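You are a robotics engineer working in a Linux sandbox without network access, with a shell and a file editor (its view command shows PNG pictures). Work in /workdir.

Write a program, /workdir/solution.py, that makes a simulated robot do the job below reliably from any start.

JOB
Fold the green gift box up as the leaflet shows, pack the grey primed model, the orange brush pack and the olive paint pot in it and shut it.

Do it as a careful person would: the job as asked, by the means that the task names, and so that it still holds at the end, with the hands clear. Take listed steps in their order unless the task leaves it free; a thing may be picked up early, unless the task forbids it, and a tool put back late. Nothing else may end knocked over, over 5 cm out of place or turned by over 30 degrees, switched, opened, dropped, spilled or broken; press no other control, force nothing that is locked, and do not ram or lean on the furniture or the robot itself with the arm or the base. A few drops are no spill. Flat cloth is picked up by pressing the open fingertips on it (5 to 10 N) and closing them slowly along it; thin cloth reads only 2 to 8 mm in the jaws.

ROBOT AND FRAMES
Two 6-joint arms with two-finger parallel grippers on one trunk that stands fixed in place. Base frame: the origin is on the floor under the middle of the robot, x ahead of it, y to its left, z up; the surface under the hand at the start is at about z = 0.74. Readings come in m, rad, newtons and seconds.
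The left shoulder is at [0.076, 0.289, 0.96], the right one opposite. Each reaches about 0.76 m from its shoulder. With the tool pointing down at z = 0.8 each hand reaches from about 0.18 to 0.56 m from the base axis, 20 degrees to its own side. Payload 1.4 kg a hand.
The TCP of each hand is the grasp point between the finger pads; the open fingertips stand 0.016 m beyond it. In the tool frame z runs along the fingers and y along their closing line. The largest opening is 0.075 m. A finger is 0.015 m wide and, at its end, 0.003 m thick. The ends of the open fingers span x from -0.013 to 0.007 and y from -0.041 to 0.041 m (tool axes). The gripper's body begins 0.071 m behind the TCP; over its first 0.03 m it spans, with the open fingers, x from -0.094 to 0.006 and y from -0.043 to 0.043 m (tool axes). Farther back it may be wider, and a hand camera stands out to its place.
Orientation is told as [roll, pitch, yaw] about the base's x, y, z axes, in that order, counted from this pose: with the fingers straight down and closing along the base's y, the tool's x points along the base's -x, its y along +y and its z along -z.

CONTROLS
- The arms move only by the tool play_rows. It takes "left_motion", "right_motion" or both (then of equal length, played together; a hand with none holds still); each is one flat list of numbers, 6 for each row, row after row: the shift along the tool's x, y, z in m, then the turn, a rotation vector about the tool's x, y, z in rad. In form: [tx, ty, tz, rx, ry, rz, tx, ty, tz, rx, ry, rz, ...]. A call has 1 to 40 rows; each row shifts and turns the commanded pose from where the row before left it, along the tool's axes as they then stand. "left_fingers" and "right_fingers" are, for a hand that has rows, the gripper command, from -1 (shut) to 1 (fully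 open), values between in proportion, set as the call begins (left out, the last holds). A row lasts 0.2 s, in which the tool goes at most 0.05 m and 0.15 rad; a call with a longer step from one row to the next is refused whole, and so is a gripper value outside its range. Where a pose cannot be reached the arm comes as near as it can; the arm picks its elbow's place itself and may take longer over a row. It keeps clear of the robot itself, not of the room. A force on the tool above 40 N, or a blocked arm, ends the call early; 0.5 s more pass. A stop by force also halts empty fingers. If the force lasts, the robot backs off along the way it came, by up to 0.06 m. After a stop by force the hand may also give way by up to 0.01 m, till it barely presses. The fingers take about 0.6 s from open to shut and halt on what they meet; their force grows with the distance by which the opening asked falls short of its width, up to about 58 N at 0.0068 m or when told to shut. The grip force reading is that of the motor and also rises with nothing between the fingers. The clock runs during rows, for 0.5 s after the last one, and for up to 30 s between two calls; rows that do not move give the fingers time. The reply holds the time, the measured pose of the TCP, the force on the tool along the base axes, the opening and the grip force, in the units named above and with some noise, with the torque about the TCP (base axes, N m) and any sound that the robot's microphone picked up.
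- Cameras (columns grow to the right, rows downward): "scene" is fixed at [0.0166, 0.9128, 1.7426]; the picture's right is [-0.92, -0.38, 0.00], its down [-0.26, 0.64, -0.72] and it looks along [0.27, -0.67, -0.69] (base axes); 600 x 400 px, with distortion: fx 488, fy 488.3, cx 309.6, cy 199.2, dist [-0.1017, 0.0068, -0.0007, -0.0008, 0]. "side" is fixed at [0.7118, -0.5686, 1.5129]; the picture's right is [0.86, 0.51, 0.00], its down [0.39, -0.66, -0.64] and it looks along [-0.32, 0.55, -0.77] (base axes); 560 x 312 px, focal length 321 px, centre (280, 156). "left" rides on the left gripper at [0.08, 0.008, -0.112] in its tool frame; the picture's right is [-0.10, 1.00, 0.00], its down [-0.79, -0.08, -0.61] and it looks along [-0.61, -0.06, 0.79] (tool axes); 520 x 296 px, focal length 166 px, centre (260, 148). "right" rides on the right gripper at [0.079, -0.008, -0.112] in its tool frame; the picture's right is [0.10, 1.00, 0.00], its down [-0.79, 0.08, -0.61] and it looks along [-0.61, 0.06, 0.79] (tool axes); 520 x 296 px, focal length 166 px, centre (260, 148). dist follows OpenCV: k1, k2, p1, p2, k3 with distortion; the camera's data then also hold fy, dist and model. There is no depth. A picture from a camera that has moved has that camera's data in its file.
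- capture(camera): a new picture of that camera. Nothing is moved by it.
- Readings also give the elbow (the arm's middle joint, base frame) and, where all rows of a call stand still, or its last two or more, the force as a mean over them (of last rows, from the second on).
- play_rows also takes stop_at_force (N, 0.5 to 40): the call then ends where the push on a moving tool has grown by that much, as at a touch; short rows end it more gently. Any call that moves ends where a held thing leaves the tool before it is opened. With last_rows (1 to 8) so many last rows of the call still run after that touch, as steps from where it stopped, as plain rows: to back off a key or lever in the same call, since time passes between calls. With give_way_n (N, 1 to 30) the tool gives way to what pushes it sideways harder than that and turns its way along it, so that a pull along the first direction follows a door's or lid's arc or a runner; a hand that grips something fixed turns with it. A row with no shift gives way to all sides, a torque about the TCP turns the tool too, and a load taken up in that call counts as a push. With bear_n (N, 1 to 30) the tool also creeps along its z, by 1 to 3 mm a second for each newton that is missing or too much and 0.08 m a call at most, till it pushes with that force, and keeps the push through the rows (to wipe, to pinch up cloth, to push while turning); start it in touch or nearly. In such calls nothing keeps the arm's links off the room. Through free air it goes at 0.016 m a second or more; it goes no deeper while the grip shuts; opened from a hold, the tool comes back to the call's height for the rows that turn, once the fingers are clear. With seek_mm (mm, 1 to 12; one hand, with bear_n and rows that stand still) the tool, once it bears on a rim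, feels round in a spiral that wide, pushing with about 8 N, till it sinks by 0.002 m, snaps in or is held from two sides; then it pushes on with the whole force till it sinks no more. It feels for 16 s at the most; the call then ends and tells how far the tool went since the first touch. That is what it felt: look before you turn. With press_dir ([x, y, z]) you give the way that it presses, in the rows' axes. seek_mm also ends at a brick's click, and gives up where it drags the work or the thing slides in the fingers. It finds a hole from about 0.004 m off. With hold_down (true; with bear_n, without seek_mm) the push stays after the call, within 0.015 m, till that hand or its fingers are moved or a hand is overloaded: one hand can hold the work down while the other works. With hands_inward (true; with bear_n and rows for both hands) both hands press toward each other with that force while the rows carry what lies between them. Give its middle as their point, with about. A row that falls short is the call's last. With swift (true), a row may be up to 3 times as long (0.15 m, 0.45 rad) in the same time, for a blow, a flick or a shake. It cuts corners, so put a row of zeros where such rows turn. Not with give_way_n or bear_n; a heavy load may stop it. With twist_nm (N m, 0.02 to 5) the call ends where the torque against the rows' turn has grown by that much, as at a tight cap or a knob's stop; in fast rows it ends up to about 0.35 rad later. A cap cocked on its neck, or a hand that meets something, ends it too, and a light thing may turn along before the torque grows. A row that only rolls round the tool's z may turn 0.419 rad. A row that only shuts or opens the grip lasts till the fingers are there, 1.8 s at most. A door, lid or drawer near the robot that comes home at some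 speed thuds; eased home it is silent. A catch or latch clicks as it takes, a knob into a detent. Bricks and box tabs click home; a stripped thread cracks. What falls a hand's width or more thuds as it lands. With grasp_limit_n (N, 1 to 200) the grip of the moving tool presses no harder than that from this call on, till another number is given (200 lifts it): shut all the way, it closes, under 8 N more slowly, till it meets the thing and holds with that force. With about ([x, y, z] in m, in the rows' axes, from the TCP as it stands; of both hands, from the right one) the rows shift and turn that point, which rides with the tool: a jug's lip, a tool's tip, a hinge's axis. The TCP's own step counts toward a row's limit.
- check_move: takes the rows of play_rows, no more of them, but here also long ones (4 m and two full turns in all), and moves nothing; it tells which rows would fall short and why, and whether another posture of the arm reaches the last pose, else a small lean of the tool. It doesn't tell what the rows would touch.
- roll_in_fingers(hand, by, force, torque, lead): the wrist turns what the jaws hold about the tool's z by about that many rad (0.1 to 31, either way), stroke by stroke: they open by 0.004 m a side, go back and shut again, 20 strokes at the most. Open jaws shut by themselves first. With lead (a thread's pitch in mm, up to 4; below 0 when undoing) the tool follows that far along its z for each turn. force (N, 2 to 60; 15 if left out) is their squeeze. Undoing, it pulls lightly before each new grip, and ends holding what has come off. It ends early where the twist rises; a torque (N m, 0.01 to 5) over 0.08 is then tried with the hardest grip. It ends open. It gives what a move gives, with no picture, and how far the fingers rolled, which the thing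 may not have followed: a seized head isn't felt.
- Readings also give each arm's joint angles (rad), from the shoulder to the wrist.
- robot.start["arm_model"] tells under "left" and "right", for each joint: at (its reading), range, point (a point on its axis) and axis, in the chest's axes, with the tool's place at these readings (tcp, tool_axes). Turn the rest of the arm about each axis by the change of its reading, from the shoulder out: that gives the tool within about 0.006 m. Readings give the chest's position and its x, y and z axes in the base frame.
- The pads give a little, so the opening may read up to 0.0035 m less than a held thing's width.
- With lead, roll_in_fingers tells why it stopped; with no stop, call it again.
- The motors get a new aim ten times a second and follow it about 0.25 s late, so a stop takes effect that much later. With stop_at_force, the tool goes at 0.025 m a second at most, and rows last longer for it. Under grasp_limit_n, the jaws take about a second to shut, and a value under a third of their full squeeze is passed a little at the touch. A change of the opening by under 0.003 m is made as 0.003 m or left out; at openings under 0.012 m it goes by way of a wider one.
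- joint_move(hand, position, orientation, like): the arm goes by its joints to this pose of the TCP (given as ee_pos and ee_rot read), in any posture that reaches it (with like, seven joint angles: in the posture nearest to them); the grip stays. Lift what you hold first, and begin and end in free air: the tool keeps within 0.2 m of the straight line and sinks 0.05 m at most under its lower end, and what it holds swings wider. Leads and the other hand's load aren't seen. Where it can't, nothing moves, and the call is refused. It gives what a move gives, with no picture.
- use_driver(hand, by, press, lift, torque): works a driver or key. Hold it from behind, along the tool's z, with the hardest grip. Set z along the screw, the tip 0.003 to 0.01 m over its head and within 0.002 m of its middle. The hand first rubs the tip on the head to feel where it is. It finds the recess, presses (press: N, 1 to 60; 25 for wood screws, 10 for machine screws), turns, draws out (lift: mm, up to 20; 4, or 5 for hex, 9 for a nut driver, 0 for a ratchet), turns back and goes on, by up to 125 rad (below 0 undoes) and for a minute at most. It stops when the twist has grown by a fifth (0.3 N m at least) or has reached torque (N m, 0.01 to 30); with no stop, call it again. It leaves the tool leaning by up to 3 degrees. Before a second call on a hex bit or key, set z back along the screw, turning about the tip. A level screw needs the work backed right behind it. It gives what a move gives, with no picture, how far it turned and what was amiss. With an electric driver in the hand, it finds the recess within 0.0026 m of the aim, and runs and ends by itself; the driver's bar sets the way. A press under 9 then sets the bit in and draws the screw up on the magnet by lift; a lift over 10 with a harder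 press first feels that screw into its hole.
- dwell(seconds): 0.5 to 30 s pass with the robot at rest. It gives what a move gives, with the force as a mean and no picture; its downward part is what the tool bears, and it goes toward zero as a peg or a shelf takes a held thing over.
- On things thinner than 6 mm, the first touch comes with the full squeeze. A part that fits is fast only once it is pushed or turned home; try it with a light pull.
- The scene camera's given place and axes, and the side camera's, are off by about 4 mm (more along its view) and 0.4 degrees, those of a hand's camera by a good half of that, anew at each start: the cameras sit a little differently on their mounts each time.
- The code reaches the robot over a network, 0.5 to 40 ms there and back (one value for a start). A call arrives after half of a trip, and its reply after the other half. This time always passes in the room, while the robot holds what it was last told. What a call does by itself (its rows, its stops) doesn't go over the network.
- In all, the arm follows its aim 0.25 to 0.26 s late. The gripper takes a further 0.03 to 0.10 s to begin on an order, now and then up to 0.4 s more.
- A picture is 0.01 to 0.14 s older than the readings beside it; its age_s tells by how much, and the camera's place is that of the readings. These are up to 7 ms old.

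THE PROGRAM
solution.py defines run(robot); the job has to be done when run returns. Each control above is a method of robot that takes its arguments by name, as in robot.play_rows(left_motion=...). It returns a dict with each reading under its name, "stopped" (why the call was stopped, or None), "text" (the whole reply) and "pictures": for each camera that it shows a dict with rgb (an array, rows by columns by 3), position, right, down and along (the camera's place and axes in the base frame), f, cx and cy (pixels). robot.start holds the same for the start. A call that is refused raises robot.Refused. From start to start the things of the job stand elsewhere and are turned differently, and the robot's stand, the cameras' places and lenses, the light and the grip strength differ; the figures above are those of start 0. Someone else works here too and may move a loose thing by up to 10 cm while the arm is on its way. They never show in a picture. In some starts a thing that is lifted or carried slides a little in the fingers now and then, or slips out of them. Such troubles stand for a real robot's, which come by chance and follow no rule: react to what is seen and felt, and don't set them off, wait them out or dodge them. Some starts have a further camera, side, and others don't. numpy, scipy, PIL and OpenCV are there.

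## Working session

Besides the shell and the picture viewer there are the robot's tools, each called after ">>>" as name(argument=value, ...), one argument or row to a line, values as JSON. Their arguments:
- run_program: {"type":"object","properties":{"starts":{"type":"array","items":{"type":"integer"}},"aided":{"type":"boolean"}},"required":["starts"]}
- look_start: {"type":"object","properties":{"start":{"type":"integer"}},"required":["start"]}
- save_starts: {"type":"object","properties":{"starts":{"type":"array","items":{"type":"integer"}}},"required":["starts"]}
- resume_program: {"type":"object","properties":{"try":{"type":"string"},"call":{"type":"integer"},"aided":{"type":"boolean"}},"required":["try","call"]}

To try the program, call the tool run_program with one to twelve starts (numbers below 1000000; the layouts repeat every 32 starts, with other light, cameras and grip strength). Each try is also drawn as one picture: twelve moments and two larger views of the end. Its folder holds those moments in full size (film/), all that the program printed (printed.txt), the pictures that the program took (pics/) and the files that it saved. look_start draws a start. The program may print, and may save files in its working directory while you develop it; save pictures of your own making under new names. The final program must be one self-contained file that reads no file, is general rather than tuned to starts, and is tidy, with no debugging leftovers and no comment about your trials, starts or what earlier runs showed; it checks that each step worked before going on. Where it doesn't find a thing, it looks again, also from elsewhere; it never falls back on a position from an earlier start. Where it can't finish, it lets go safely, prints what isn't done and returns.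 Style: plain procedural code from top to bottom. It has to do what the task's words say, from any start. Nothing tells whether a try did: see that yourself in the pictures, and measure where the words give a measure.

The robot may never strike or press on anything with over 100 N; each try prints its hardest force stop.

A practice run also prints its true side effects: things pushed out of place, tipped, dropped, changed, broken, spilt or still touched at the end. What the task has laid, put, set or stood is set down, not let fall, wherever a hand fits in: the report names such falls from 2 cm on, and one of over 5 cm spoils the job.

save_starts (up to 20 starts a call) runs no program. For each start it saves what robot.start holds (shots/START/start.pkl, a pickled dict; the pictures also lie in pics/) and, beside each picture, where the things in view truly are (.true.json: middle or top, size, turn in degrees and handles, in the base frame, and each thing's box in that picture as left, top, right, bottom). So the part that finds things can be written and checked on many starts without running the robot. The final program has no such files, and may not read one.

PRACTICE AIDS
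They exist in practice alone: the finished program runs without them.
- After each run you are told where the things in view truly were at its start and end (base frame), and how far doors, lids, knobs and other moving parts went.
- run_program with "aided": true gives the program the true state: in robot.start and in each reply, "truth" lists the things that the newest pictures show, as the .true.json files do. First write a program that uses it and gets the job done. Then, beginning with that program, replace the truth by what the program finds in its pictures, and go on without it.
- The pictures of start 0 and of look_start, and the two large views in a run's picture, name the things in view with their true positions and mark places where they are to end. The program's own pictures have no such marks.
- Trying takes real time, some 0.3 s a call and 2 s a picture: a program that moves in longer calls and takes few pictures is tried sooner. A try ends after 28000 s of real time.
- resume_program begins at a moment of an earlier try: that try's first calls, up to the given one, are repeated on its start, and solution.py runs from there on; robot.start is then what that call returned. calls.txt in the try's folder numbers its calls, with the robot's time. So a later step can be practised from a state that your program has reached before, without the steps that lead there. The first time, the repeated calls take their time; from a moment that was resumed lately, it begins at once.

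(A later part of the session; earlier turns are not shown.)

```bash
cd /workdir; wc -l src/*.py dev/*.py | tail -70; cat src/a_arm.py
```

```text
   230 src/a_arm.py
    80 src/b_card.py
   219 src/c_eyes.py
   142 src/d_plan.py
   117 src/e_move.py
   140 src/f_jobs.py
   254 dev/arm.py
    60 dev/base.py
   185 dev/cal.py
    46 dev/dbg.py
    21 dev/dry.py
    17 dev/e1.py
    21 dev/e10.py
    30 dev/e11.py
    26 dev/e12.py
    14 dev/e13.py
    10 dev/e14.py
    31 dev/e15.py
    17 dev/e16.py
    24 dev/e17.py
    25 dev/e18.py
    17 dev/e19.py
    23 dev/e2.py
     8 dev/e20.py
    12 dev/e21.py
    22 dev/e22.py
    19 dev/e23.py
    13 dev/e24.py
    31 dev/e25.py
    12 dev/e26.py
    21 dev/e27.py
    16 dev/e28.py
    12 dev/e29.py
     2 dev/e3.py
     3 dev/e30.py
    15 dev/e31.py
    13 dev/e32.py
    19 dev/e33.py
    15 dev/e34.py
     5 dev/e35.py
    15 dev/e36.py
    18 dev/e37.py
     7 dev/e38.py
    17 dev/e4.py
    24 dev/e5.py
    23 dev/e6.py
    12 dev/e7.py
    13 dev/e8.py
    26 dev/e9.py
     2 dev/kin.py
   130 dev/lid.py
    53 dev/model.py
    15 dev/mont.py
   180 dev/ops.py
   119 dev/push.py
   106 dev/steps.py
    13 dev/t.py
    51 dev/vis.py
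  2811 total
"""Folds the green gift box as its leaflet shows, packs the model, the brush pack and the paint pot, and shuts it."""
from types import SimpleNamespace

import cv2
import numpy as np
from scipy import ndimage
from scipy.optimize import least_squares
from scipy.spatial.transform import Rotation

TABLE = 0.74
UP = np.array([0.0, 0.0, 1.0])
DOWNWARD = np.diag([-1.0, 1, -1])
SIDE = {'left': 1.0, 'right': -1.0}
OTHER = {'left': 'right', 'right': 'left'}


class Miss(Exception):
    """An attempt went wrong; the step may be tried again."""


class GiveUp(Exception):
    """The job cannot be finished."""


# ---------------------------------------------------------------- geometry

def turn(axis, angle):
    angle = np.asarray(angle, float)
    M = np.zeros(angle.shape + (3, 3))
    i, j = (axis + 1) % 3, (axis + 2) % 3
    M[..., axis, axis] = 1
    M[..., i, i] = M[..., j, j] = np.cos(angle)
    M[..., j, i] = np.sin(angle)
    M[..., i, j] = -np.sin(angle)
    return M


def apply(M, v):
    return (M @ np.asarray(v, float)[..., None])[..., 0]


def inverse(M):
    return np.swapaxes(M, -1, -2)


def length(v):
    return np.linalg.norm(v, axis=-1)


def wrap(angle):
    return (angle + np.pi) % (2 * np.pi) - np.pi


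def cos(degrees):
    return np.cos(np.radians(degrees))


def sin(degrees):
    return np.sin(np.radians(degrees))


def grid(*lists):
    return [g.ravel() for g in np.meshgrid(*lists, indexing='ij')]


def lying(pose):
    """The axes and the origin of something that lies on the table at (x, y, yaw)."""
    pose = np.asarray(pose, float)
    return turn(2, pose[..., 2]), pose * [1, 1, 0] + TABLE * UP


def carried(points, pose):
    M, origin = lying(pose)
    return np.asarray(points) @ inverse(M) + origin[..., None, :]


def spheres(points, radius):
    return np.c_[points, np.full(len(points), radius)]


def gap(a, b):
    """Least distance from each set of spheres in a to all spheres in b."""
    a, b = np.float32(a), np.float32(b).reshape(-1, 4)
    square = (a[..., :3] ** 2).sum(-1)[..., None] + (b[:, :3] ** 2).sum(-1) - 2 * a[..., :3] @ b[:, :3].T
    return ((np.sqrt(np.maximum(square, 0)) - b[:, 3]).min(-1, initial=1) - a[..., 3]).min(-1)


# ---------------------------------------------------------------- the arms

LOW = np.array([-2.5, -1.536, -1.536, -1.536, -1.536, -2.059])
HIGH = np.array([2.5, 2.059, 1.483, 1.536, 1.536, 2.059])
STIFFNESS = np.array([80.0, 80, 80, 10, 10, 10])
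FRICTION = np.array([0.6, 0.8, 0.8, 0.08, 0.08, 0.08])
FLEX = np.array([0, 0.0008, 0.0012, 0.010, 0.008, 0])
LINK_WEIGHTS = np.array([1.47, 0.98, 0.47, 0.4, 0.5]) * 9.81
WRIST_TO_TCP = np.array([0.1663, 0, -0.044])
WRIST_TO_TOOL = np.array([[0, 0, 1.0], [0, 1, 0], [-1, 0, 0]])
TIP = np.array([-0.0015, 0, 0.016])
# Spheres in the tool frame (mm): x, y, z, radius, and 0 for one sphere, 1 for one on each jaw, 2 for a fixed pair.
HAND_BALLS = np.array([(2, 0, 12, 8, 1), (4, 6, -14, 9, 1), (6, 20, -58, 9, 1), (-35, 12, -25, 12, 1), (-78, 22, -56, 11, 1),
                       (-19, 40, -88, 10, 2), (-80, 31, -85, 14, 2), (-44, 0, -115, 28, 0), (-43, 0, -156, 33, 0),
                       (8, 0, -133, 10, 0), (42, 0, -124, 10, 0), (90, 0, -123, 15, 0)])
FINGER_BALLS, ARM_BALLS = 8, 7


def shoulder(hand):
    return np.array([0.06, 0.3 * SIDE[hand], 0.96])


def chain(hand, q):
    """TCP position and axes, and each joint's place and axis, for any array of joint angles."""
    R1 = turn(2, q[..., 0])
    R2 = R1 @ turn(1, q[..., 1])
    R3 = R2 @ turn(1, q[..., 2])
    R4 = R3 @ turn(1, q[..., 3])
    R5 = R4 @ turn(2, q[..., 4])
    R6 = R5 @ turn(0, q[..., 5])
    p2 = shoulder(hand) + R1 @ [0.02, 0, 0]
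    p3 = p2 + R2 @ [0, 0, 0.264]
    p4 = p3 + R3 @ [0.245, 0, 0.06]
    p5 = p4 + R4 @ [0.074, 0, 0]
    places = np.stack([shoulder(hand) + 0 * p2, p2, p3, p4, p5, p5], -2)
    axes = np.stack([R1[..., 2], R1[..., 1], R1[..., 1], R1[..., 1], R4[..., 2], R6[..., 0]], -2)
    return p5 + R6 @ WRIST_TO_TCP, R6 @ WRIST_TO_TOOL, places, axes, (R3, R4, R5)


def forward(hand, q):
    return chain(hand, q)[:2]


def backward(hand, p, R):
    """Joint angles for a pose of the TCP."""
    R6 = R @ WRIST_TO_TOOL.T
    w = p - R6 @ WRIST_TO_TCP - shoulder(hand)
    q1 = np.arctan2(w[..., 1], w[..., 0])
    M = turn(2, -q1) @ R6
    q5 = np.arcsin(np.clip(M[..., 1, 0], -1, 1))
    pitch = np.arctan2(-M[..., 2, 0], M[..., 0, 0])
    N = inverse(turn(1, pitch) @ turn(2, q5)) @ M
    x = np.hypot(w[..., 0], w[..., 1]) - 0.02 - 0.074 * np.cos(pitch)
    z = w[..., 2] + 0.074 * np.sin(pitch)
    upper, fore = 0.264, np.hypot(0.245, 0.06)
    bend = np.arccos(np.clip((x * x + z * z - upper ** 2 - fore ** 2) / (2 * upper * fore), -1, 1))
    q2 = np.arctan2(x, z) - np.arctan2(fore * np.sin(bend), upper + fore * np.cos(bend))
    q3 = bend - np.arctan2(0.245, 0.06)
    return np.stack([q1, q2, q3, pitch - q2 - q3, q5, np.arctan2(N[..., 2, 1], N[..., 1, 1])], -1)


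def joint_room(q):
    """Distance (rad) to the nearest joint limit or to the stretched elbow."""
    return np.minimum(np.minimum(q - LOW, HIGH - q).min(-1), 0.5 * (q[..., 2] + 1.1))


def sag(R, places, axes):
    """Angles by which the joints give under the arm's own weight, unseen by the motors."""
    centres = np.concatenate([(places[..., 1:4, :] + places[..., 2:5, :]) / 2,
                              places[..., 4:5, :] + R[..., None, :, 2] * np.array([[0.02], [0.085]])], -2)
    borne = np.triu(np.ones((6, 5)), -1) * LINK_WEIGHTS
    lever = borne @ centres - borne.sum(1)[:, None] * places
    return FLEX * (lever[..., 0] * axes[..., 1] - lever[..., 1] * axes[..., 0])


def aim(S, hand, point, R, tip, force):
    """Joint readings that put the tool's point tip at point, and the command that makes it push with force there."""
    q = backward(hand, point - apply(R, tip), R)
    _, R, places, axes, _ = chain(hand, q)
    torque = apply(np.cross(axes, point[..., None, :] - places), force)
    rest = q - S.offset[hand] - sag(R, places, axes) + FLEX * torque
    return rest, rest + torque / STIFFNESS


def read_pose(S, hand):
    roll, pitch, yaw = S.reply[hand + '_ee_rot']
    return np.array(S.reply[hand + '_ee_pos']), turn(2, yaw) @ turn(1, pitch) @ turn(0, roll) @ DOWNWARD


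def read_joints(S, hand):
    return backward(hand, *read_pose(S, hand))


def bent_joints(S, hand):
    """The joint readings with what weight and load add to them, but without the joints' own offsets."""
    q = read_joints(S, hand)
    return q + sag(*chain(hand, q)[1:4]) - FLEX * STIFFNESS * (S.command[hand] - q)


def felt(S, hand, tip=TIP):
    """Where the tool's point tip is, and the force it pushes with, from how far the joints lag."""
    p, R, places, axes, _ = chain(hand, bent_joints(S, hand) + S.offset[hand])
    levers = np.cross(axes, p + R @ tip - places) / FRICTION[:, None]
    return p + R @ tip, np.linalg.lstsq(levers, STIFFNESS * (S.command[hand] - read_joints(S, hand)) / FRICTION, rcond=None)[0]


def width(S, hand):
    return S.reply[hand + '_gripper_width']


def balls(hand, q, opening):
    """The hand and the forearm as spheres: rows of x, y, z, radius."""
    p, R, P, _, (R3, R4, R5) = chain(hand, q)
    groups = [(p, R, [(x, s * (y + 500 * opening * (kind == 1)), z, r) for x, y, z, r, kind in HAND_BALLS for s in (1, -1)[:1 + (kind > 0)]]),
              (P[..., 4, :], R5, [(0, 0, -5, 30), (0, 0, 68, 36)]), (P[..., 3, :], R4, [(15, 0, 5, 50)]),
              (P[..., 2, :], R3, [(220, 0, 60, 44), (160, 0, 57, 38), (100, 0, 50, 40), (40, 0, 50, 60)])]
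    centres = np.concatenate([origin[..., None, :] + np.array(rows)[:, :3] / 1000 @ inverse(M) for origin, M, rows in groups], -2)
    radii = np.array([row[3] / 1000 for _, _, rows in groups for row in rows])
    return np.concatenate([centres, np.broadcast_to(radii[:, None], centres.shape[:-1] + (1,))], -1)


def plate_gap(points):
    """Distance to the plate that carries the two shoulders."""
    d = np.maximum([-0.3, -0.433, 0.797] - points, points - [0.163, 0.433, 0.87])
    return length(np.maximum(d, 0)) + np.minimum(d.max(-1), 0)


def body_gap(hand, a):
    return np.minimum((plate_gap(a[..., :3]) - a[..., 3]).min(-1), gap(a[..., :-3, :], [0.07, 0.3 * SIDE[hand], 0.93, 0.07]))


def finger_gap(q, opening):
    """How far points, given in the tool frame, are outside the fingers."""
    x, y, z = q[..., 0], np.abs(q[..., 1]) - opening / 2, q[..., 2]
    return np.max([z - 0.016, x + 0.07 * z - 0.0071, (z - x - 0.025) / 1.414, (y + 0.36 * z - 0.0088) / 1.063, -y - (opening == 0), -z - 0.071], 0)


def palm_gap(q):
    """How far points, given in the tool frame, are outside the gripper's body and its camera."""
    body = (np.abs(q - np.float32([-0.044, 0, -0.086])) - np.float32([0.05, 0.043, 0.015])).max(-1)
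    return np.min([body] + [length(q - np.float32([x, y, z]) / 1000) - r / 1000 for x, y, z, r, kind in HAND_BALLS if not kind], 0)
```

```bash
cd /workdir; cat src/b_card.py src/c_eyes.py
```

```text
# ---------------------------------------------------------------- the card

CARD = 0.0028
# Half of the blank (mm): each panel's parent, a point of its crease with the way outward (degrees), and its outline.
HALF_PANELS = {
    'floor': (None, (0, 0, 0), [(0, -76.6), (91.4, -76.6), (91.4, 76.6), (0, 76.6)]),
    'side': ('floor', (91.4, 0, 0), [(91.4, -74), (139.5, -74), (139.5, 74), (91.4, 74)]),
    'front ear': ('side', (116, -73.2, -90), [(94, -73.2), (94, -132), (127, -132), (138, -112), (138, -73.2)]),
    'back ear': ('side', (116, 73.2, 90), [(138, 73.2), (138, 111), (127, 131), (94, 131), (94, 73.2)]),
    'front wall': ('floor', (0, -76.6, -90), [(0, -125.7), (91, -125.7), (91, -76.6), (0, -76.6)]),
    'wall top': ('front wall', (0, -125.7, -90), [(0, -132.4), (88, -132.4), (88, -125.7), (0, -125.7)]),
    'inner wall': ('wall top', (0, -132.4, -90),
                   [(0, -178), (33, -178), (34, -181), (66, -181), (67, -178), (85, -178), (88, -132.4), (0, -132.4)]),
    'back wall': ('floor', (0, 76.6, 90), [(0, 76.6), (90, 76.6), (90, 125.6), (0, 125.6)]),
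    'lid': ('back wall', (0, 125.6, 90), [(0, 125.6), (87, 125.6), (87, 268.4), (0, 268.4)]),
    'wing': ('lid', (87, 212, 0), [(87, 133), (97, 137), (108, 148), (118, 163), (126, 177), (126, 247), (87, 261)]),
    'flap': ('lid', (0, 268.4, 90), [(0, 268.4), (82, 268.4), (70, 309), (0, 309)])}


def inside(outline, points):
    """How far each point lies inside an outline (m)."""
    return np.array([cv2.pointPolygonTest(np.float32(outline[:, :2] * 1000), (x * 1000, y * 1000), True) for x, y, *_ in points]) / 1000


def face_points(outline, spacing):
    x, y = grid(*[np.linspace(a, b, int((b - a) / spacing) + 2) for a, b in zip(outline.min(0)[:2], outline.max(0)[:2])])
    points = np.c_[x, y, 0 * x]
    return points[inside(outline, points) > -0.001]


def make_panels():
    """The blank's panels; 'near' and 'far' are as the robot sees them when the lid lies to its left."""
    panels = {}
    for name, (parent, (x, y, outward), half) in HALF_PANELS.items():
        half = np.array(half) / 1000
        for sign, prefix in ((1, 'far '), (-1, 'near ')) if half[0, 0] else ((1, ''),):
            outline = (half * [sign, 1])[::sign] if prefix else np.r_[half[1:-1], half[-2:0:-1] * [-1, 1]]
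            outline = np.c_[outline, np.zeros(len(outline))]
            panels[prefix + name] = SimpleNamespace(
                parent=prefix + parent if parent == 'side' else parent, crease=np.array([sign * x, y, 0]) / 1000,
                axes=turn(2, np.radians(outward + 180 * (sign < 0 and outward == 0))), outline=outline,
                fine=face_points(outline, 0.007), coarse=face_points(outline, 0.018))
    return panels


PANELS = make_panels()
HINGES = list(PANELS)[1:]


def frames(box, folds):
    """For each panel, the turn and the shift that carry its points from the flat blank to the room.

    Besides the creases' angles, folds may hold 'pitch' and 'roll', by which the floor is tipped up on its front or a side crease."""
    M, origin = lying(box)
    pitch, roll = folds.get('pitch', 0), folds.get('roll', 0)
    tipped, foot = turn(0, np.radians(pitch)) @ turn(1, -np.radians(roll)), np.array([-0.0914 * np.sign(roll), -0.078, 0])
    placed = {'floor': (M @ tipped, origin + CARD / 2 * UP + M @ (foot - tipped @ foot))}
    for name in HINGES:
        panel = PANELS[name]
        R, t = placed[panel.parent]
        fold = panel.axes @ turn(1, -np.radians(folds[name])) @ panel.axes.T
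        placed[name] = R @ fold, t + R @ (panel.crease - fold @ panel.crease)
    return placed


def card_points(box, folds, kind='coarse', without=()):
    return np.concatenate([getattr(PANELS[name], kind) @ R.T + t for name, (R, t) in frames(box, folds).items() if name not in without])


def standing(points):
    return points[points[:, 2] > TABLE + 0.012]


def crease_frame(box, folds, name, own=False):
    """A point of a panel's crease and the axes (out, along, up) there, on the panel's parent or on the panel itself."""
    panel = PANELS[name]
    M, t = frames(box, folds)[name if own else panel.parent]
    return M @ panel.crease + t, M @ panel.axes


# ---------------------------------------------------------------- seeing the card

def make_rim():
    """Points along all outlines (panel, place, way outward, whether the edge is cut), and a map of the blank in mm."""
    chart, rows = np.full((520, 320), -1, np.int32), []
    for k, panel in enumerate(PANELS.values()):
        cv2.fillPoly(chart, [np.int32((panel.outline[:, :2] * 1000 + [160, 200]) * 16)], k, shift=4)
    for k, (name, panel) in enumerate(PANELS.items()):
        kin = [other.outline for n, other in PANELS.items() if n == panel.parent or other.parent == name]
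        for a, b in zip(panel.outline, np.roll(panel.outline, -1, 0)):
            outward = np.cross(b - a, UP) / length(b - a)
            for share in np.arange(0.003, length(b - a) - 0.002, 0.006) / length(b - a):
                point = a + share * (b - a)
                rows.append((k, point, outward, all(inside(outline, [point + 0.0035 * outward])[0] < 0 for outline in kin)))
    return SimpleNamespace(**dict(zip(('panel', 'point', 'outward', 'cut'), map(np.array, zip(*rows))))), chart


def carries(hinge, name):
    return name is not None and (name == hinge or carries(hinge, PANELS[name].parent))


RIM, CHART = make_rim()
CARRIES = np.array([[carries(hinge, name) for hinge in HINGES] for name in PANELS])


def place_camera(S, view):
    p, R = forward(view.hand, view.joints + S.offset[view.hand])
    shift, axes = S.mount[view.hand]
    view.position, view.axes = p + R @ shift, R @ axes


def take_view(S, hand):
    """A picture of a hand's camera, with the colour cast taken out, and the camera's place."""
    S.reply = S.robot.capture(camera=hand)
    picture = S.reply['pictures'][hand]
    rgb = cv2.GaussianBlur(np.float32(picture['rgb']), (0, 0), 0.6)
    if hand not in S.white:
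        pale = rgb[:150].reshape(-1, 3)
        pale = pale[(pale.min(1) > 0.85 * np.percentile(pale.min(1), 97)) & (pale.max(1) < 253)]
        S.white[hand] = np.median(pale / pale[:, 1:2], 0) if len(pale) else np.ones(3)
    rgb /= np.float32(S.white[hand])
    red, green, blue = cv2.split(rgb)
    dark = np.uint8((rgb.max(-1) < 95) & (green - red < 0.1 * green + 3))
    view = SimpleNamespace(hand=hand, rgb=rgb, f=picture['f'], centre=np.array([picture['cx'], picture['cy']]) - 0.5, joints=bent_joints(S, hand),
                           excess=green - red, green=(green - np.maximum(red, 0.8 * blue)) / (green + 15),
                           clear=np.float32(1 - cv2.dilate(cv2.erode(dark, np.ones((5, 5))), np.ones((9, 9)))))
    place_camera(S, view)
    return view


def pixels(view, points):
    local = (points - view.position) @ view.axes
    return np.where(local[..., 2:] > 0.02, view.f * local[..., :2] / np.maximum(local[..., 2:], 0.02) + view.centre, -1000)


def rays(view, uv):
    return np.concatenate([(uv - view.centre) / view.f, np.ones(uv.shape[:-1] + (1,))], -1) @ view.axes.T


def sample(image, uv):
    """An image's values at any array of pixel places; 0 outside it."""
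    rows = np.float32(uv).reshape(-1, uv.shape[-2], 2)
    values = [cv2.remap(image, part, None, cv2.INTER_LINEAR) for part in np.array_split(rows, len(rows) // 30000 + 1)]
    return np.concatenate(values).reshape(uv.shape[:-1] + image.shape[2:])


def depth_of_card(view, uv, M, t):
    """For each pixel and panel, the depth at which the pixel's ray meets the panel, or infinity."""
    eye, ray = apply(inverse(M), view.position - t)[:, None], rays(view, uv) @ M
    depth = -eye[..., 2] / np.where(np.abs(ray[..., 2]) < 1e-6, 1e-6, ray[..., 2])
    x, y = np.clip((eye[..., :2] + depth[..., None] * ray[..., :2]) * 1000 + [160.5, 200.5], 0, [319, 519]).astype(int).transpose(2, 0, 1)
    return np.where((CHART[y, x] == np.arange(len(M))[:, None]) & (depth > 0), depth, np.inf).T


def expected_edges(view, placed, among=None):
    """The points of the outlines at which a green face should be seen to end, with their pixels and the way outward in the picture."""
    M, t = map(np.array, zip(*placed.values()))
    k = np.arange(len(RIM.panel)) if among is None else among
    A, points = M[RIM.panel[k]], apply(M[RIM.panel[k]], RIM.point[k]) + t[RIM.panel[k]]
    face = A[..., 2] * np.sign(((view.position - points) * A[..., 2]).sum(-1))[:, None] * CARD / 2
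    outward, points = apply(A, RIM.outward[k]), points + face
    uv = pixels(view, points)
    normal = (pixels(view, points + np.cross(face, outward)) - uv) @ [[0, 1], [-1, 0]]
    normal *= (np.sign(((pixels(view, points + 0.001 * outward) - uv) * normal).sum(-1)) / (length(normal) + 1e-9))[:, None]
    brown = ((pixels(view, points - 2 * face) - uv) * normal).sum(-1) * RIM.cut[k]
    here, within, beyond = np.split(depth_of_card(view, np.r_[uv, uv - 3 * normal, uv + 4 * normal], M, t), 3)
    here[np.arange(len(k)), RIM.panel[k]] = np.inf
    seen = (here.min(1) > (points - view.position) @ view.axes[:, 2] - 0.004) & (within.min(1) < 9) & ((beyond.min(1) > 9) | (brown > 0.7))
    seen &= np.abs(uv - view.centre).max(-1) < 900
    seen &= sample(view.clear, uv[:, None] + normal[:, None] * [[-3], [0], [3]]).min(-1) > 0.9
    return SimpleNamespace(panel=RIM.panel[k][seen], points=points[seen], uv=uv[seen], normal=normal[seen])


def edge_offsets(view, edges, reach):
    """How far outward (pixels) of each expected edge the green really ends; nan where it doesn't."""
    if not len(edges.uv):
        return np.zeros(0)
    s = np.arange(-reach - 3.5, reach + 3.6, 0.5)
    uv = edges.uv[:, None] + edges.normal[:, None] * s[:, None]
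    excess, green, k = sample(view.excess, uv), sample(view.green, uv), np.arange(6, len(s) - 6)
    drop = (excess[:, k - 2] - excess[:, k + 2]) / (np.maximum(excess[:, k - 5], 0) + 15)
    slope = excess[:, k - 2] - excess[:, k + 2]
    fits = (green[:, k - 5] > 0.16) & (np.minimum(green[:, k + 2], green[:, k + 5]) < 0.6 * green[:, k - 5]) & (sample(view.clear, uv)[:, k] > 0.9)
    peak = (slope[:, 1:-1] >= slope[:, :-2]) & (slope[:, 1:-1] >= slope[:, 2:]) & (fits & (drop > 0.2))[:, 1:-1]
    merit = peak * (np.minimum(drop[:, 1:-1], 0.5) + 1 - 0.6 * np.abs(s[k][1:-1]) / reach)
    row, j = np.arange(len(uv)), merit.argmax(1) + 1
    a, b, c = slope[row, j - 1], slope[row, j], slope[row, j + 1]
    return np.where(merit.max(1) > 0, s[k][j] + 0.25 * (c - a) / np.maximum(2 * b - a - c, 1e-3), np.nan)


def agreement(views, box, folds, reach=1.5, among=None):
    """For each panel, how many of its edge points are found where they should be, and how many should be seen."""
    found, due, placed = np.zeros(len(PANELS)), np.zeros(len(PANELS)), frames(box, folds)
    for view in views:
        edges = expected_edges(view, placed, among)
        found += np.bincount(edges.panel, np.nan_to_num(np.exp(-(edge_offsets(view, edges, 1.5 * reach) / reach) ** 2 / 2)), len(PANELS))
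        due += np.bincount(edges.panel, minlength=len(PANELS))
    return found, due


def fit_card(views, box, folds, spread, camera_spread, reaches):
    """Fits the box's pose, the creases' angles and small shifts of the cameras to the green edges in the views.

    spread gives how unsure the pose (m, m, rad) and each angle (rad) are, camera_spread a camera's place and turn."""
    count = 3 + len(HINGES)
    prior = np.r_[spread, np.tile(np.repeat(camera_spread, 3), len(views))] ** -2.0
    x, fit = np.zeros(len(prior)), SimpleNamespace()
    for reach in (*reaches, None):
        fit.box, fit.folds = box + x[:3], {**folds, **{name: folds[name] + np.degrees(a) for name, a in zip(HINGES, x[3:])}}
        fit.views = [SimpleNamespace(**{**vars(view), 'position': view.position + d[:3], 'axes': Rotation.from_rotvec(d[3:]).as_matrix() @ view.axes})
                     for view, d in zip(views, x[count:].reshape(-1, 6))]
        if reach is None:
            fit.found, fit.due = agreement(fit.views, fit.box, fit.folds)
            fit.merit = (1.4 * fit.found - 0.4 * fit.due).sum()
            return fit
        placed, rows, offsets = frames(fit.box, fit.folds), [], []
        pivots = np.array([placed[name][0] @ PANELS[name].crease + placed[name][1] for name in HINGES])
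        axes = np.array([-placed[name][0] @ PANELS[name].axes[:, 1] for name in HINGES])
        for k, view in enumerate(fit.views):
            edges = expected_edges(view, placed)
            offset, p = edge_offsets(view, edges, reach), edges.points
            g = ((pixels(view, p[:, None] + 1e-5 * np.eye(3)) - edges.uv[:, None]) * edges.normal[:, None]).sum(-1) / 1e-5
            J = np.zeros((len(p), len(x)))
            J[:, :3] = np.c_[g[:, :2], np.cross(p - lying(fit.box)[1], g)[:, 2]]
            J[:, 3:count] = (np.cross(axes, p[:, None] - pivots) * g[:, None]).sum(-1) * CARRIES[edges.panel]
            J[:, count + 6 * k:count + 6 * k + 6] = -np.c_[g, np.cross(p - view.position, g)]
            rows.append(J[np.isfinite(offset)])
            offsets.append(offset[np.isfinite(offset)])
        J, offset, change = np.concatenate(rows), np.concatenate(offsets), 0 * x
        for scale in np.geomspace(reach, max(reach / 4, 0.6), 4):
            weight = 1 / (1 + ((offset - J @ change) / scale) ** 2) ** 2 / max(scale, 0.8) ** 2
            fit.information = J.T @ (J * weight[:, None]) + np.diag(prior)
            change = np.linalg.solve(fit.information, J.T @ (weight * offset) - prior * x)
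        x = x + change


def search_box(views, folds, middle, spans, spacing):
    """The pose within spans (m, m, rad) of middle at which the card's outline best parts green from not green."""
    origin, rim = np.array([0.0, 0, 0]), np.flatnonzero(RIM.cut)[::3]
    M, t = [np.array(a)[RIM.panel[rim]] for a in zip(*frames(origin, folds).values())]
    points, outward = apply(M, RIM.point[rim]) + t - TABLE * UP, apply(M, RIM.outward[rim])
    for spans, size in ((spans, spacing), (spacing * np.array([1, 1, 6]), spacing / 3)):
        boxes = middle + np.stack(grid(*[np.arange(-span, span + 1e-6, d) for span, d in zip(spans, (size, size, 6 * size))]), 1)
        reach, score = 0.004 + 0.6 * size, 0
        for view in views:
            a, b = [pixels(view, carried(points + d * outward, boxes)) for d in (-reach, reach)]
            contrast = np.clip(sample(view.green, a) - sample(view.green, b), -0.2, 0.2)
            score = score + ((contrast - 0.03) * sample(view.clear, a) * sample(view.clear, b)).sum(-1)
        middle = boxes[score.argmax()]
    return middle


def fit_folded(S, views, box, folds):
    """Fits the card from a guess, trying other angles for each crease whose panels aren't found where they should be."""
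    spread = np.r_[0.02, 0.02, 0.1, np.radians([10 if name in S.creased else 0.7 for name in HINGES])]
    fit = fit_card(views, box, folds, spread, (0.002, 0.005), (12, 8, 5, 3, 2))
    for k, name in enumerate(HINGES):
        if name in S.creased and (fit.found[k + 1] < 0.6 * fit.due[k + 1] or fit.due[k + 1] < 8):
            among, angles = np.flatnonzero(CARRIES[RIM.panel, k]), np.arange(-40, 125, 5.0)
            scores = [np.dot([1.4, -0.4], np.sum(agreement(fit.views, fit.box, {**fit.folds, name: angle}, 3, among), 1)) for angle in angles]
            if abs(angles[np.argmax(scores)] - fit.folds[name]) > 5 and max(scores) > 4:
                other = fit_card(views, fit.box, {**fit.folds, name: angles[np.argmax(scores)]}, spread, (0.002, 0.005), (6, 4, 3, 2))
                fit = other if other.merit > fit.merit + 4 else fit
    return fit


def sight_blank(S, view, box):
    """Where a camera stands against the flat blank, and how sure that is; None if too little of the blank is in view."""
    box = search_box([view], S.folds, box, (0.05, 0.05, 0.15), 0.0125)
    fit = fit_card([view], box, S.folds, np.full(3 + len(HINGES), 1e-5), (0.03, 0.1), (14, 10, 7, 5, 3, 2, 2))
    if fit.found.sum() < max(40, 0.6 * fit.due.sum()):
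        return None
    (M, origin), both = lying(box), np.kron(np.eye(2), turn(2, box[2]))
    doubt = both.T @ np.linalg.inv(fit.information)[-6:, -6:] @ both + np.diag(np.repeat([0.0008, 0.003], 3) ** 2)
    return SimpleNamespace(hand=view.hand, joints=view.joints, position=(fit.views[0].position - origin) @ M, axes=M.T @ fit.views[0].axes,
                           weight=np.linalg.cholesky(np.linalg.inv(doubt)).T, box=box)


def calibrate(S, rounds):
    """Finds each arm's joint offsets and camera mount, and the blank's pose, from rounds of sightings between which the blank was moved."""
    def mount(hand, x):
        return S.given_mount[hand][0] + x[6:9], Rotation.from_rotvec(x[9:]).as_matrix() @ S.given_mount[hand][1]

    def misfits(x):
        arms, rows = dict(zip(SIDE, x[:24].reshape(2, 12))), []
        for sightings, box in zip(rounds, x[24:].reshape(-1, 3)):
            M, origin = lying(box)
            for seen in sightings:
                (p, R), (shift, axes) = forward(seen.hand, seen.joints + arms[seen.hand][:6]), mount(seen.hand, arms[seen.hand])
                error = np.r_[(p + R @ shift - origin) @ M - seen.position, Rotation.from_matrix(M.T @ R @ axes @ seen.axes.T).as_rotvec()]
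                rows.append(seen.weight @ error)
        return np.r_[np.ravel(rows), x[:24] / np.tile([0.035] * 6 + [0.002] * 3 + [0.004] * 3, 2)]

    x = least_squares(misfits, np.r_[np.zeros(24), np.ravel([sightings[0].box for sightings in rounds])], loss='soft_l1', x_scale=0.01).x
    for hand, arm in zip(SIDE, x[:24].reshape(2, 12)):
        S.offset[hand], S.mount[hand] = arm[:6], mount(hand, arm)
    S.box = x[-3:]
```

```bash
cd /workdir; cat src/d_plan.py src/e_move.py
```

```text
# ---------------------------------------------------------------- planning

GOOD = 0.8
LEANS = range(-36, 37, 12)


def step(out, up, tilt=0, push=(0, 0), finger=0, back=0, along=0, folds=None):
    """A pose of the hand in axes (out, along, up), with its jaws across the line 'along'.

    out, up: the working point (mm); tilt: of the fingers toward out (degrees); push: out and up (N), and along;
    finger: the working point's place between the fingertips (mm outward); back: a retreat along the fingers (mm);
    folds: the creases that differ from the present ones at this step."""
    return SimpleNamespace(point=np.array([out, 0, up]) / 1000, tilt=tilt, push=np.array([push[0], along, push[1]], float),
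                           finger=finger / 1000, back=back / 1000, folds=folds or {})


def polar(angle, radius, tilt=None, **more):
    """A step on a panel that stands at this angle to its parent, by default with the fingers in the panel's plane."""
    return step(radius * cos(angle), radius * sin(angle), angle - 90 if tilt is None else tilt, **more)


def make_ways(S, hands, places, steps, flip, lean, cost, opening, tilt=0.0, low_corner=False):
    """One way through the steps for each flip of the camera's side and lean about the jaws' line.

    places has an origin and axes for each step. With low_corner, the working point is the fingertip's lowest corner."""
    points, turns, tips, forces = [], [], [], []
    corner = np.clip(np.sin(lean) * flip / 0.1, -1, 1) * 0.0075 * low_corner
    for (origin, axes), s in zip(places, steps):
        turns.append(axes @ turn(1, -np.radians(s.tilt + tilt)) @ turn(0, lean) @ turn(2, -flip * np.pi / 2) @ DOWNWARD)
        points.append(origin + apply(axes, s.point) - s.back * turns[-1][..., 2])
        tips.append(TIP + np.c_[-corner, flip * s.finger, 0 * corner])
        forces.append(apply(axes, s.push) + 0 * points[-1])
    states = [{**S.folds, **s.folds} for s in steps]
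    return SimpleNamespace(hands=hands, box=S.box, poses=[np.stack(a, 1) for a in (points, turns, tips, forces)], opening=opening,
                           cost=cost + 0 * lean, room=np.ones(len(lean)), states=states,
                           card=np.concatenate([card_points(S.box, folds, 'outline') for folds in states]))


def keep_off_card(S, ways, part, touched=(), opening=0.0, margin=0.0005, states=None):
    """Marks down the ways in which, at these steps, the fingers meet a panel other than the touched ones or the palm meets any."""
    for k in part:
        point, R, tip = [a[:, k] for a in ways.poses[:3]]
        tcp, R = np.float32(point - apply(R, tip)), np.float32(R)
        for folds in states or [ways.states[k]]:
            fine, coarse = card_points(S.box, folds, 'fine', touched), standing(card_points(S.box, folds))
            fine = np.float32(standing(fine[gap(spheres(fine, 0)[:, None], spheres(np.unique(point.round(2), axis=0), 0)) < 0.1]))
            fingers = finger_gap((fine - tcp[:, None]) @ R, opening).min(-1, initial=1)
            palm = palm_gap((np.float32(coarse) - tcp[:, None]) @ R).min(-1, initial=1)
            ways.room = np.minimum(ways.room, (np.minimum(fingers, palm - 0.004) - margin) / 0.003)
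    return ways


def crease_ways(S, name, steps, shifts=(0,), leans=LEANS, opening=0.04, hands=SIDE, own=False, flips=(1, -1), best_lean=0):
    """Ways through steps at a panel's crease, shifted along it (mm); the first shift and best_lean are preferred."""
    shift, flip, lean = grid(np.array(shifts) / 1000, flips, np.radians(leans))
    places = [crease_frame(S.box, {**S.folds, **s.folds}, name, own) for s in steps]
    places = [(origin + shift[:, None] * axes[:, 1], axes) for origin, axes in places]
    cost = 0.4 * np.abs(np.abs(lean) - np.radians(best_lean)) + 2 * np.abs(shift - shift[0])
    return make_ways(S, hands, places, steps, flip, lean, cost, opening, low_corner=PANELS[name].parent == 'floor' and not own)


def hold_ways(S, spots, push, lines=(0, 45, 90, 135), states=None, hands=SIDE, leans=(0, -18, 18, -36, 36)):
    """Ways to pin the card to the table with shut fingers at one of the spots (mm), pushing as given in the box's axes."""
    k, line, flip, lean = grid(np.arange(len(spots)), np.radians(lines), (1, -1), np.radians(leans))
    place = carried(np.c_[spots, np.zeros(len(spots))] / 1000, S.box)[k], turn(2, S.box[2] + line)
    steps = [step(0, 60), step(0, 11), step(0, 3, push=(0, -4)), step(0, 3)]
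    ways = make_ways(S, hands, [place] * 4, steps, flip, lean, 0.3 * np.abs(lean), 0.0, low_corner=True)
    ways.poses[3][:, 3] = turn(2, S.box[2]) @ push
    ways.spot = np.array(spots)[k]
    return keep_off_card(S, keep_off_card(S, ways, [0], margin=0.002), [3], margin=0.004, states=states)


def moved(poses, old, new):
    """Poses that ride along as the box goes from old to new; new may have one pose for each step."""
    (A, a), (B, b) = lying(old), lying(new)
    M = B @ A.T
    return [apply(M, poses[0] - a) + b, M @ poses[1], poses[2], apply(M, poses[3])]


def rate(S, hand, poses, opening, room=1.0, things=()):
    """How well the arm can do each row of poses (GOOD is with ease, 0 not at all), and its spheres at rest and as commanded."""
    points, R, tips, forces = poses
    backing = np.where((forces[..., 2] < -2.5) & (points[..., 2] < TABLE + 0.07), points[..., 0] - S.edge, 1).min(-1)
    score = np.minimum(np.minimum(room, backing / 0.025), joint_room(backward(hand, points - apply(R, tips), R)).min(-1) / 0.15 + 0.5)
    k = np.flatnonzero(score > 0)
    joints = np.stack(aim(S, hand, *[a[k] for a in poses]), 1)
    lag = length(np.diff(forward(hand, joints)[0], axis=1)).max((1, 2))
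    score[k] = np.min([score[k], joint_room(joints).min((1, 2)) / 0.15, (0.108 - lag) / 0.02], 0)
    shapes, k = balls(hand, joints[score[k] > 0], opening), k[score[k] > 0]
    bulk = shapes[:, 0, :, FINGER_BALLS:]
    over = (bulk[..., 2] - bulk[..., 3]).min((1, 2)) - TABLE
    clear = gap(shapes[:, 0], np.concatenate([S.walls, *things])).min(1)
    score[k] = np.min([score[k], (body_gap(hand, shapes).min((1, 2)) - 0.005) / 0.02, (over - 0.012) / 0.015, clear / 0.01], 0)
    return np.minimum(score, GOOD), dict(zip(k, shapes))


def options(S, sets, box, things=()):
    """The ways of these sets that a hand can do with the box at this pose, the best first."""
    found = []
    for ways in sets:
        poses = moved(ways.poses, ways.box, box)
        for hand in ways.hands:
            score, shapes = rate(S, hand, poses, ways.opening, ways.room, things)
            found += [SimpleNamespace(hand=hand, index=k, box=box, poses=[a[k] for a in poses], opening=ways.opening, shape=shapes[k],
                                      score=score[k], cost=ways.cost[k] / 2, states=ways.states) for k in np.flatnonzero(score > 0)]
    return sorted(found, key=lambda way: way.cost - way.score)


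def card_room(S, points, box):
    """How well points of the card keep off the robot and the furniture, and the card stays on the table, with the box at this pose."""
    M, origin = lying(S.box)
    points, middle = carried((points - origin) @ M, box), carried((card_points(S.box, S.folds) - origin) @ M, box).mean(0)
    return min((plate_gap(points).min() - 0.004) / 0.015, gap(spheres(points, 0), S.walls) / 0.012, (min(middle[0], box[0]) - S.edge - 0.035) / 0.03)


def job(work, aid=(), meet=(slice(None), [3]), in_line=(0, 1.0)):
    """Sets of ways for the working hand and for the aiding hand.

    meet: the steps of each at which the hands must keep apart; in_line: an axis of the box, and how far apart along it the hands may push."""
    return SimpleNamespace(work=work, aid=aid, meet=meet, in_line=in_line)


def choose(S, task, box, things=()):
    """The score and the best way, or pair of ways, for a job with the box at this pose."""
    limit = card_room(S, task.work[0].card, box)
    workers = options(S, task.work, box, things) if limit > 0 else []
    if not workers or not task.aid:
        return (min(limit, workers[0].score), workers[:1]) if workers else (0, [])
    helpers, best, top = options(S, task.aid, box, things), (0, []), -0.5
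    axis = turn(2, box[2])[:, task.in_line[0]]
    for way in workers[:40]:
        near = [h for h in helpers if h.hand != way.hand and min(way.score, h.score) - way.cost - h.cost > top
                and abs((h.poses[0][-1] - way.poses[0][2]) @ axis) <= task.in_line[1]][:100]
        if near:
            apart = gap(np.array([h.shape[:, task.meet[1]].reshape(-1, 4) for h in near]), way.shape[:, task.meet[0]])
            for helper, space in zip(near, (apart - 0.008) / 0.022):
                score = min(way.score, helper.score, space)
                if score > 0 and score - way.cost - helper.cost > top:
                    top, best = score - way.cost - helper.cost, (min(score, limit), [way, helper])
    return best


# ---------------------------------------------------------------- moving

def rows_through(starts, goals, speed):
    """Rows that lead the commands of one or both arms through lists of joint angles; speed is in m a row."""
    rows, now = {hand: [] for hand in goals}, dict(starts)
    for k, pace in enumerate(np.broadcast_to(speed, max(len(g) for g in goals.values()))):
        ends, count = {hand: g[min(k, len(g) - 1)] for hand, g in goals.items()}, 1
        for hand, end in ends.items():
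            p, R = forward(hand, np.linspace(now[hand], end, 9))
            count = max(count, 8 * length(np.diff(p, axis=0)).max() / pace, 8 * Rotation.from_matrix(inverse(R[:-1]) @ R[1:]).magnitude().max() / 0.14)
        for hand, end in ends.items():
            p, R = forward(hand, np.linspace(now[hand], end, int(np.ceil(count)) + 1))
            rows[hand] += np.c_[apply(inverse(R[:-1]), np.diff(p, axis=0)), Rotation.from_matrix(inverse(R[:-1]) @ R[1:]).as_rotvec()].tolist()
            now[hand] = end
    return rows


def play(S, goals, speed=0.02, still=0, jaws=None, **options):
    """Moves one or both arms through lists of joint angles, with the jaws set to this opening as they begin."""
    rows = {hand: r + [[0.0] * 6] * still for hand, r in rows_through(S.command, goals, speed).items()}
    for hand in goals:
        S.command[hand] = goals[hand][-1]
        if jaws is not None:
            options[hand + '_fingers'] = float(np.clip(jaws / 0.0375 - 1, -1, 1))
    for k in range(0, len(rows[hand]), 40):
        S.reply = S.robot.play_rows(**{h + '_motion': sum(r[k:k + 40], []) for h, r in rows.items()}, **options)
        S.sounds += str(S.reply.get('heard', ''))
        trouble = S.reply['stopped'] or next((f'{key}: {value}' for key, value in S.reply.items() if 'out of reach' in key), None)
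        if trouble:
            S.adrift.update(goals)
            raise Miss(trouble)


def wait(S, seconds):
    S.reply = S.robot.dwell(seconds=seconds)


def arm_now(S, hand):
    return balls(hand, np.array([S.command[hand], read_joints(S, hand)]), width(S, hand)).reshape(-1, 4)


def route(S, hand, goal, jaws=None, load=None, **options):
    """Moves a hand through free air to these joint angles, round the card, the things and the other arm; load is a held thing's radius."""
    things = np.concatenate([spheres(standing(card_points(S.box, S.folds)), 0.004), arm_now(S, OTHER[hand]) + [0, 0, 0, 0.012], S.walls, *item_spheres(S)])
    start, opening, random = S.command[hand], max(width(S, hand), jaws or 0), np.random.default_rng(0)

    def cost(vias):
        knots = np.r_[[start], vias, [goal]]
        path = np.concatenate([np.linspace(a, b, int(np.abs(b - a).max() / 0.06) + 2) for a, b in zip(knots, knots[1:])])
        b, tcp = balls(hand, path, opening), forward(hand, path)[0]
        room = np.min([gap(b, things), body_gap(hand, b) + 0.01, (b[..., 2] - b[..., 3]).min(-1) - TABLE - 0.01], 0)
        if load:
            room = np.minimum(room, np.minimum(gap(spheres(tcp, load)[:, None], things), tcp[:, 2] - TABLE - 0.03))
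        need = np.min([0.03 + 0 * room, room[0] + 0.2 * length(tcp - tcp[0]), room[-1] + 0.2 * length(tcp - tcp[-1])], 0)
        lack = np.maximum(need - room, 0)
        return (lack ** 2).sum() * 4000 + length(np.diff(knots, axis=0)).sum() + 100 * np.maximum(0.04 - joint_room(vias), 0).sum(), lack.max()

    def shifted(q, back, rise):
        p, R = forward(hand, q)
        other = backward(hand, p - back * R[:, 2] + max(TABLE + rise - p[2], 0) * UP, R)
        return other if joint_room(other) > 0.04 else q

    ends = [(0, 0), (0.04, 0), (0, 0.12), (0.08, 0.2)]
    best = min([np.array([shifted(start, *a), shifted(goal, *b)]) for a in ends for b in ends], key=lambda vias: cost(vias)[0])
    least = cost(best)
    for k in range(300):
        if least[1] < 0.004:
            break
        trial = best + random.normal(0, 0.35 * 0.994 ** k, (2, 6)) * (random.random((2, 6)) < 0.4)
        outcome = cost(trial)
        if outcome[0] < least[0]:
            best, least = trial, outcome
    play(S, {hand: [*best, goal]}, 0.025 if load else 0.045, jaws=jaws, **options)


def home(hand):
    return backward(hand, np.array([0.27, 0.42 * SIDE[hand], 1.0]), turn(1, -0.25) @ DOWNWARD)


def camera_joints(S, hand, eye, target, heading):
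    """Joint angles that put a hand's camera at eye, with target in the clear part of its picture; heading is where the picture's foot points."""
    ahead = (target - np.asarray(eye)) / length(target - np.asarray(eye))[..., None]
    across = np.cross(ahead, -turn(2, heading)[..., 0])
    across /= length(across)[..., None]
    R = np.stack([np.cross(across, ahead), across, ahead], -1) @ turn(1, 0.3)
    return backward(hand, eye - R @ S.mount[hand][0], R) - S.offset[hand]


def view_from(S, hand, eyes, target, headings=(0,)):
    """Moves a hand's camera to the first of these places, with the first of these headings, that is free; False if none is."""
    k, heading = grid(np.arange(len(eyes)), np.radians(headings))
    q = camera_joints(S, hand, np.array(eyes)[k], target, heading)
    b = balls(hand, q, 0.0)
    things = np.concatenate([spheres(standing(card_points(S.box, S.folds)), 0.004), arm_now(S, OTHER[hand]), S.walls, *item_spheres(S)])
    free = (joint_room(q) > 0.08) & (body_gap(hand, b) > 0.025) & (gap(b, things) > 0.035) & ((b[..., 2] - b[..., 3]).min(-1) > TABLE + 0.04)
    if free.any():
        route(S, hand, q[free.argmax()], 0.0, still=2, grasp_limit_n=200)
    return free.any()


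def follow(S, way, first, last=None, speed=0.02, fix=0, **options):
    """Plays a way's steps from first to last, where the box now stands; fix is how often the joints' friction is then made up for."""
    rest, command = joints_of(S, way, first, last)
    play(S, {way.hand: command}, speed, **options)
    for _ in range(fix):
        play(S, {way.hand: [S.command[way.hand] + 0.7 * (rest[-1] - read_joints(S, way.hand))]}, speed)


def joints_of(S, way, first, last=None):
    return aim(S, way.hand, *[a[first:(first if last is None else last) + 1] for a in moved(way.poses, way.box, S.box)])


def together(S, *parts, speed=0.015, **options):
    """Plays steps (way, first, last) of both hands at once."""
    play(S, {way.hand: joints_of(S, way, first, last)[1] for way, first, last in parts}, speed, **options)
```

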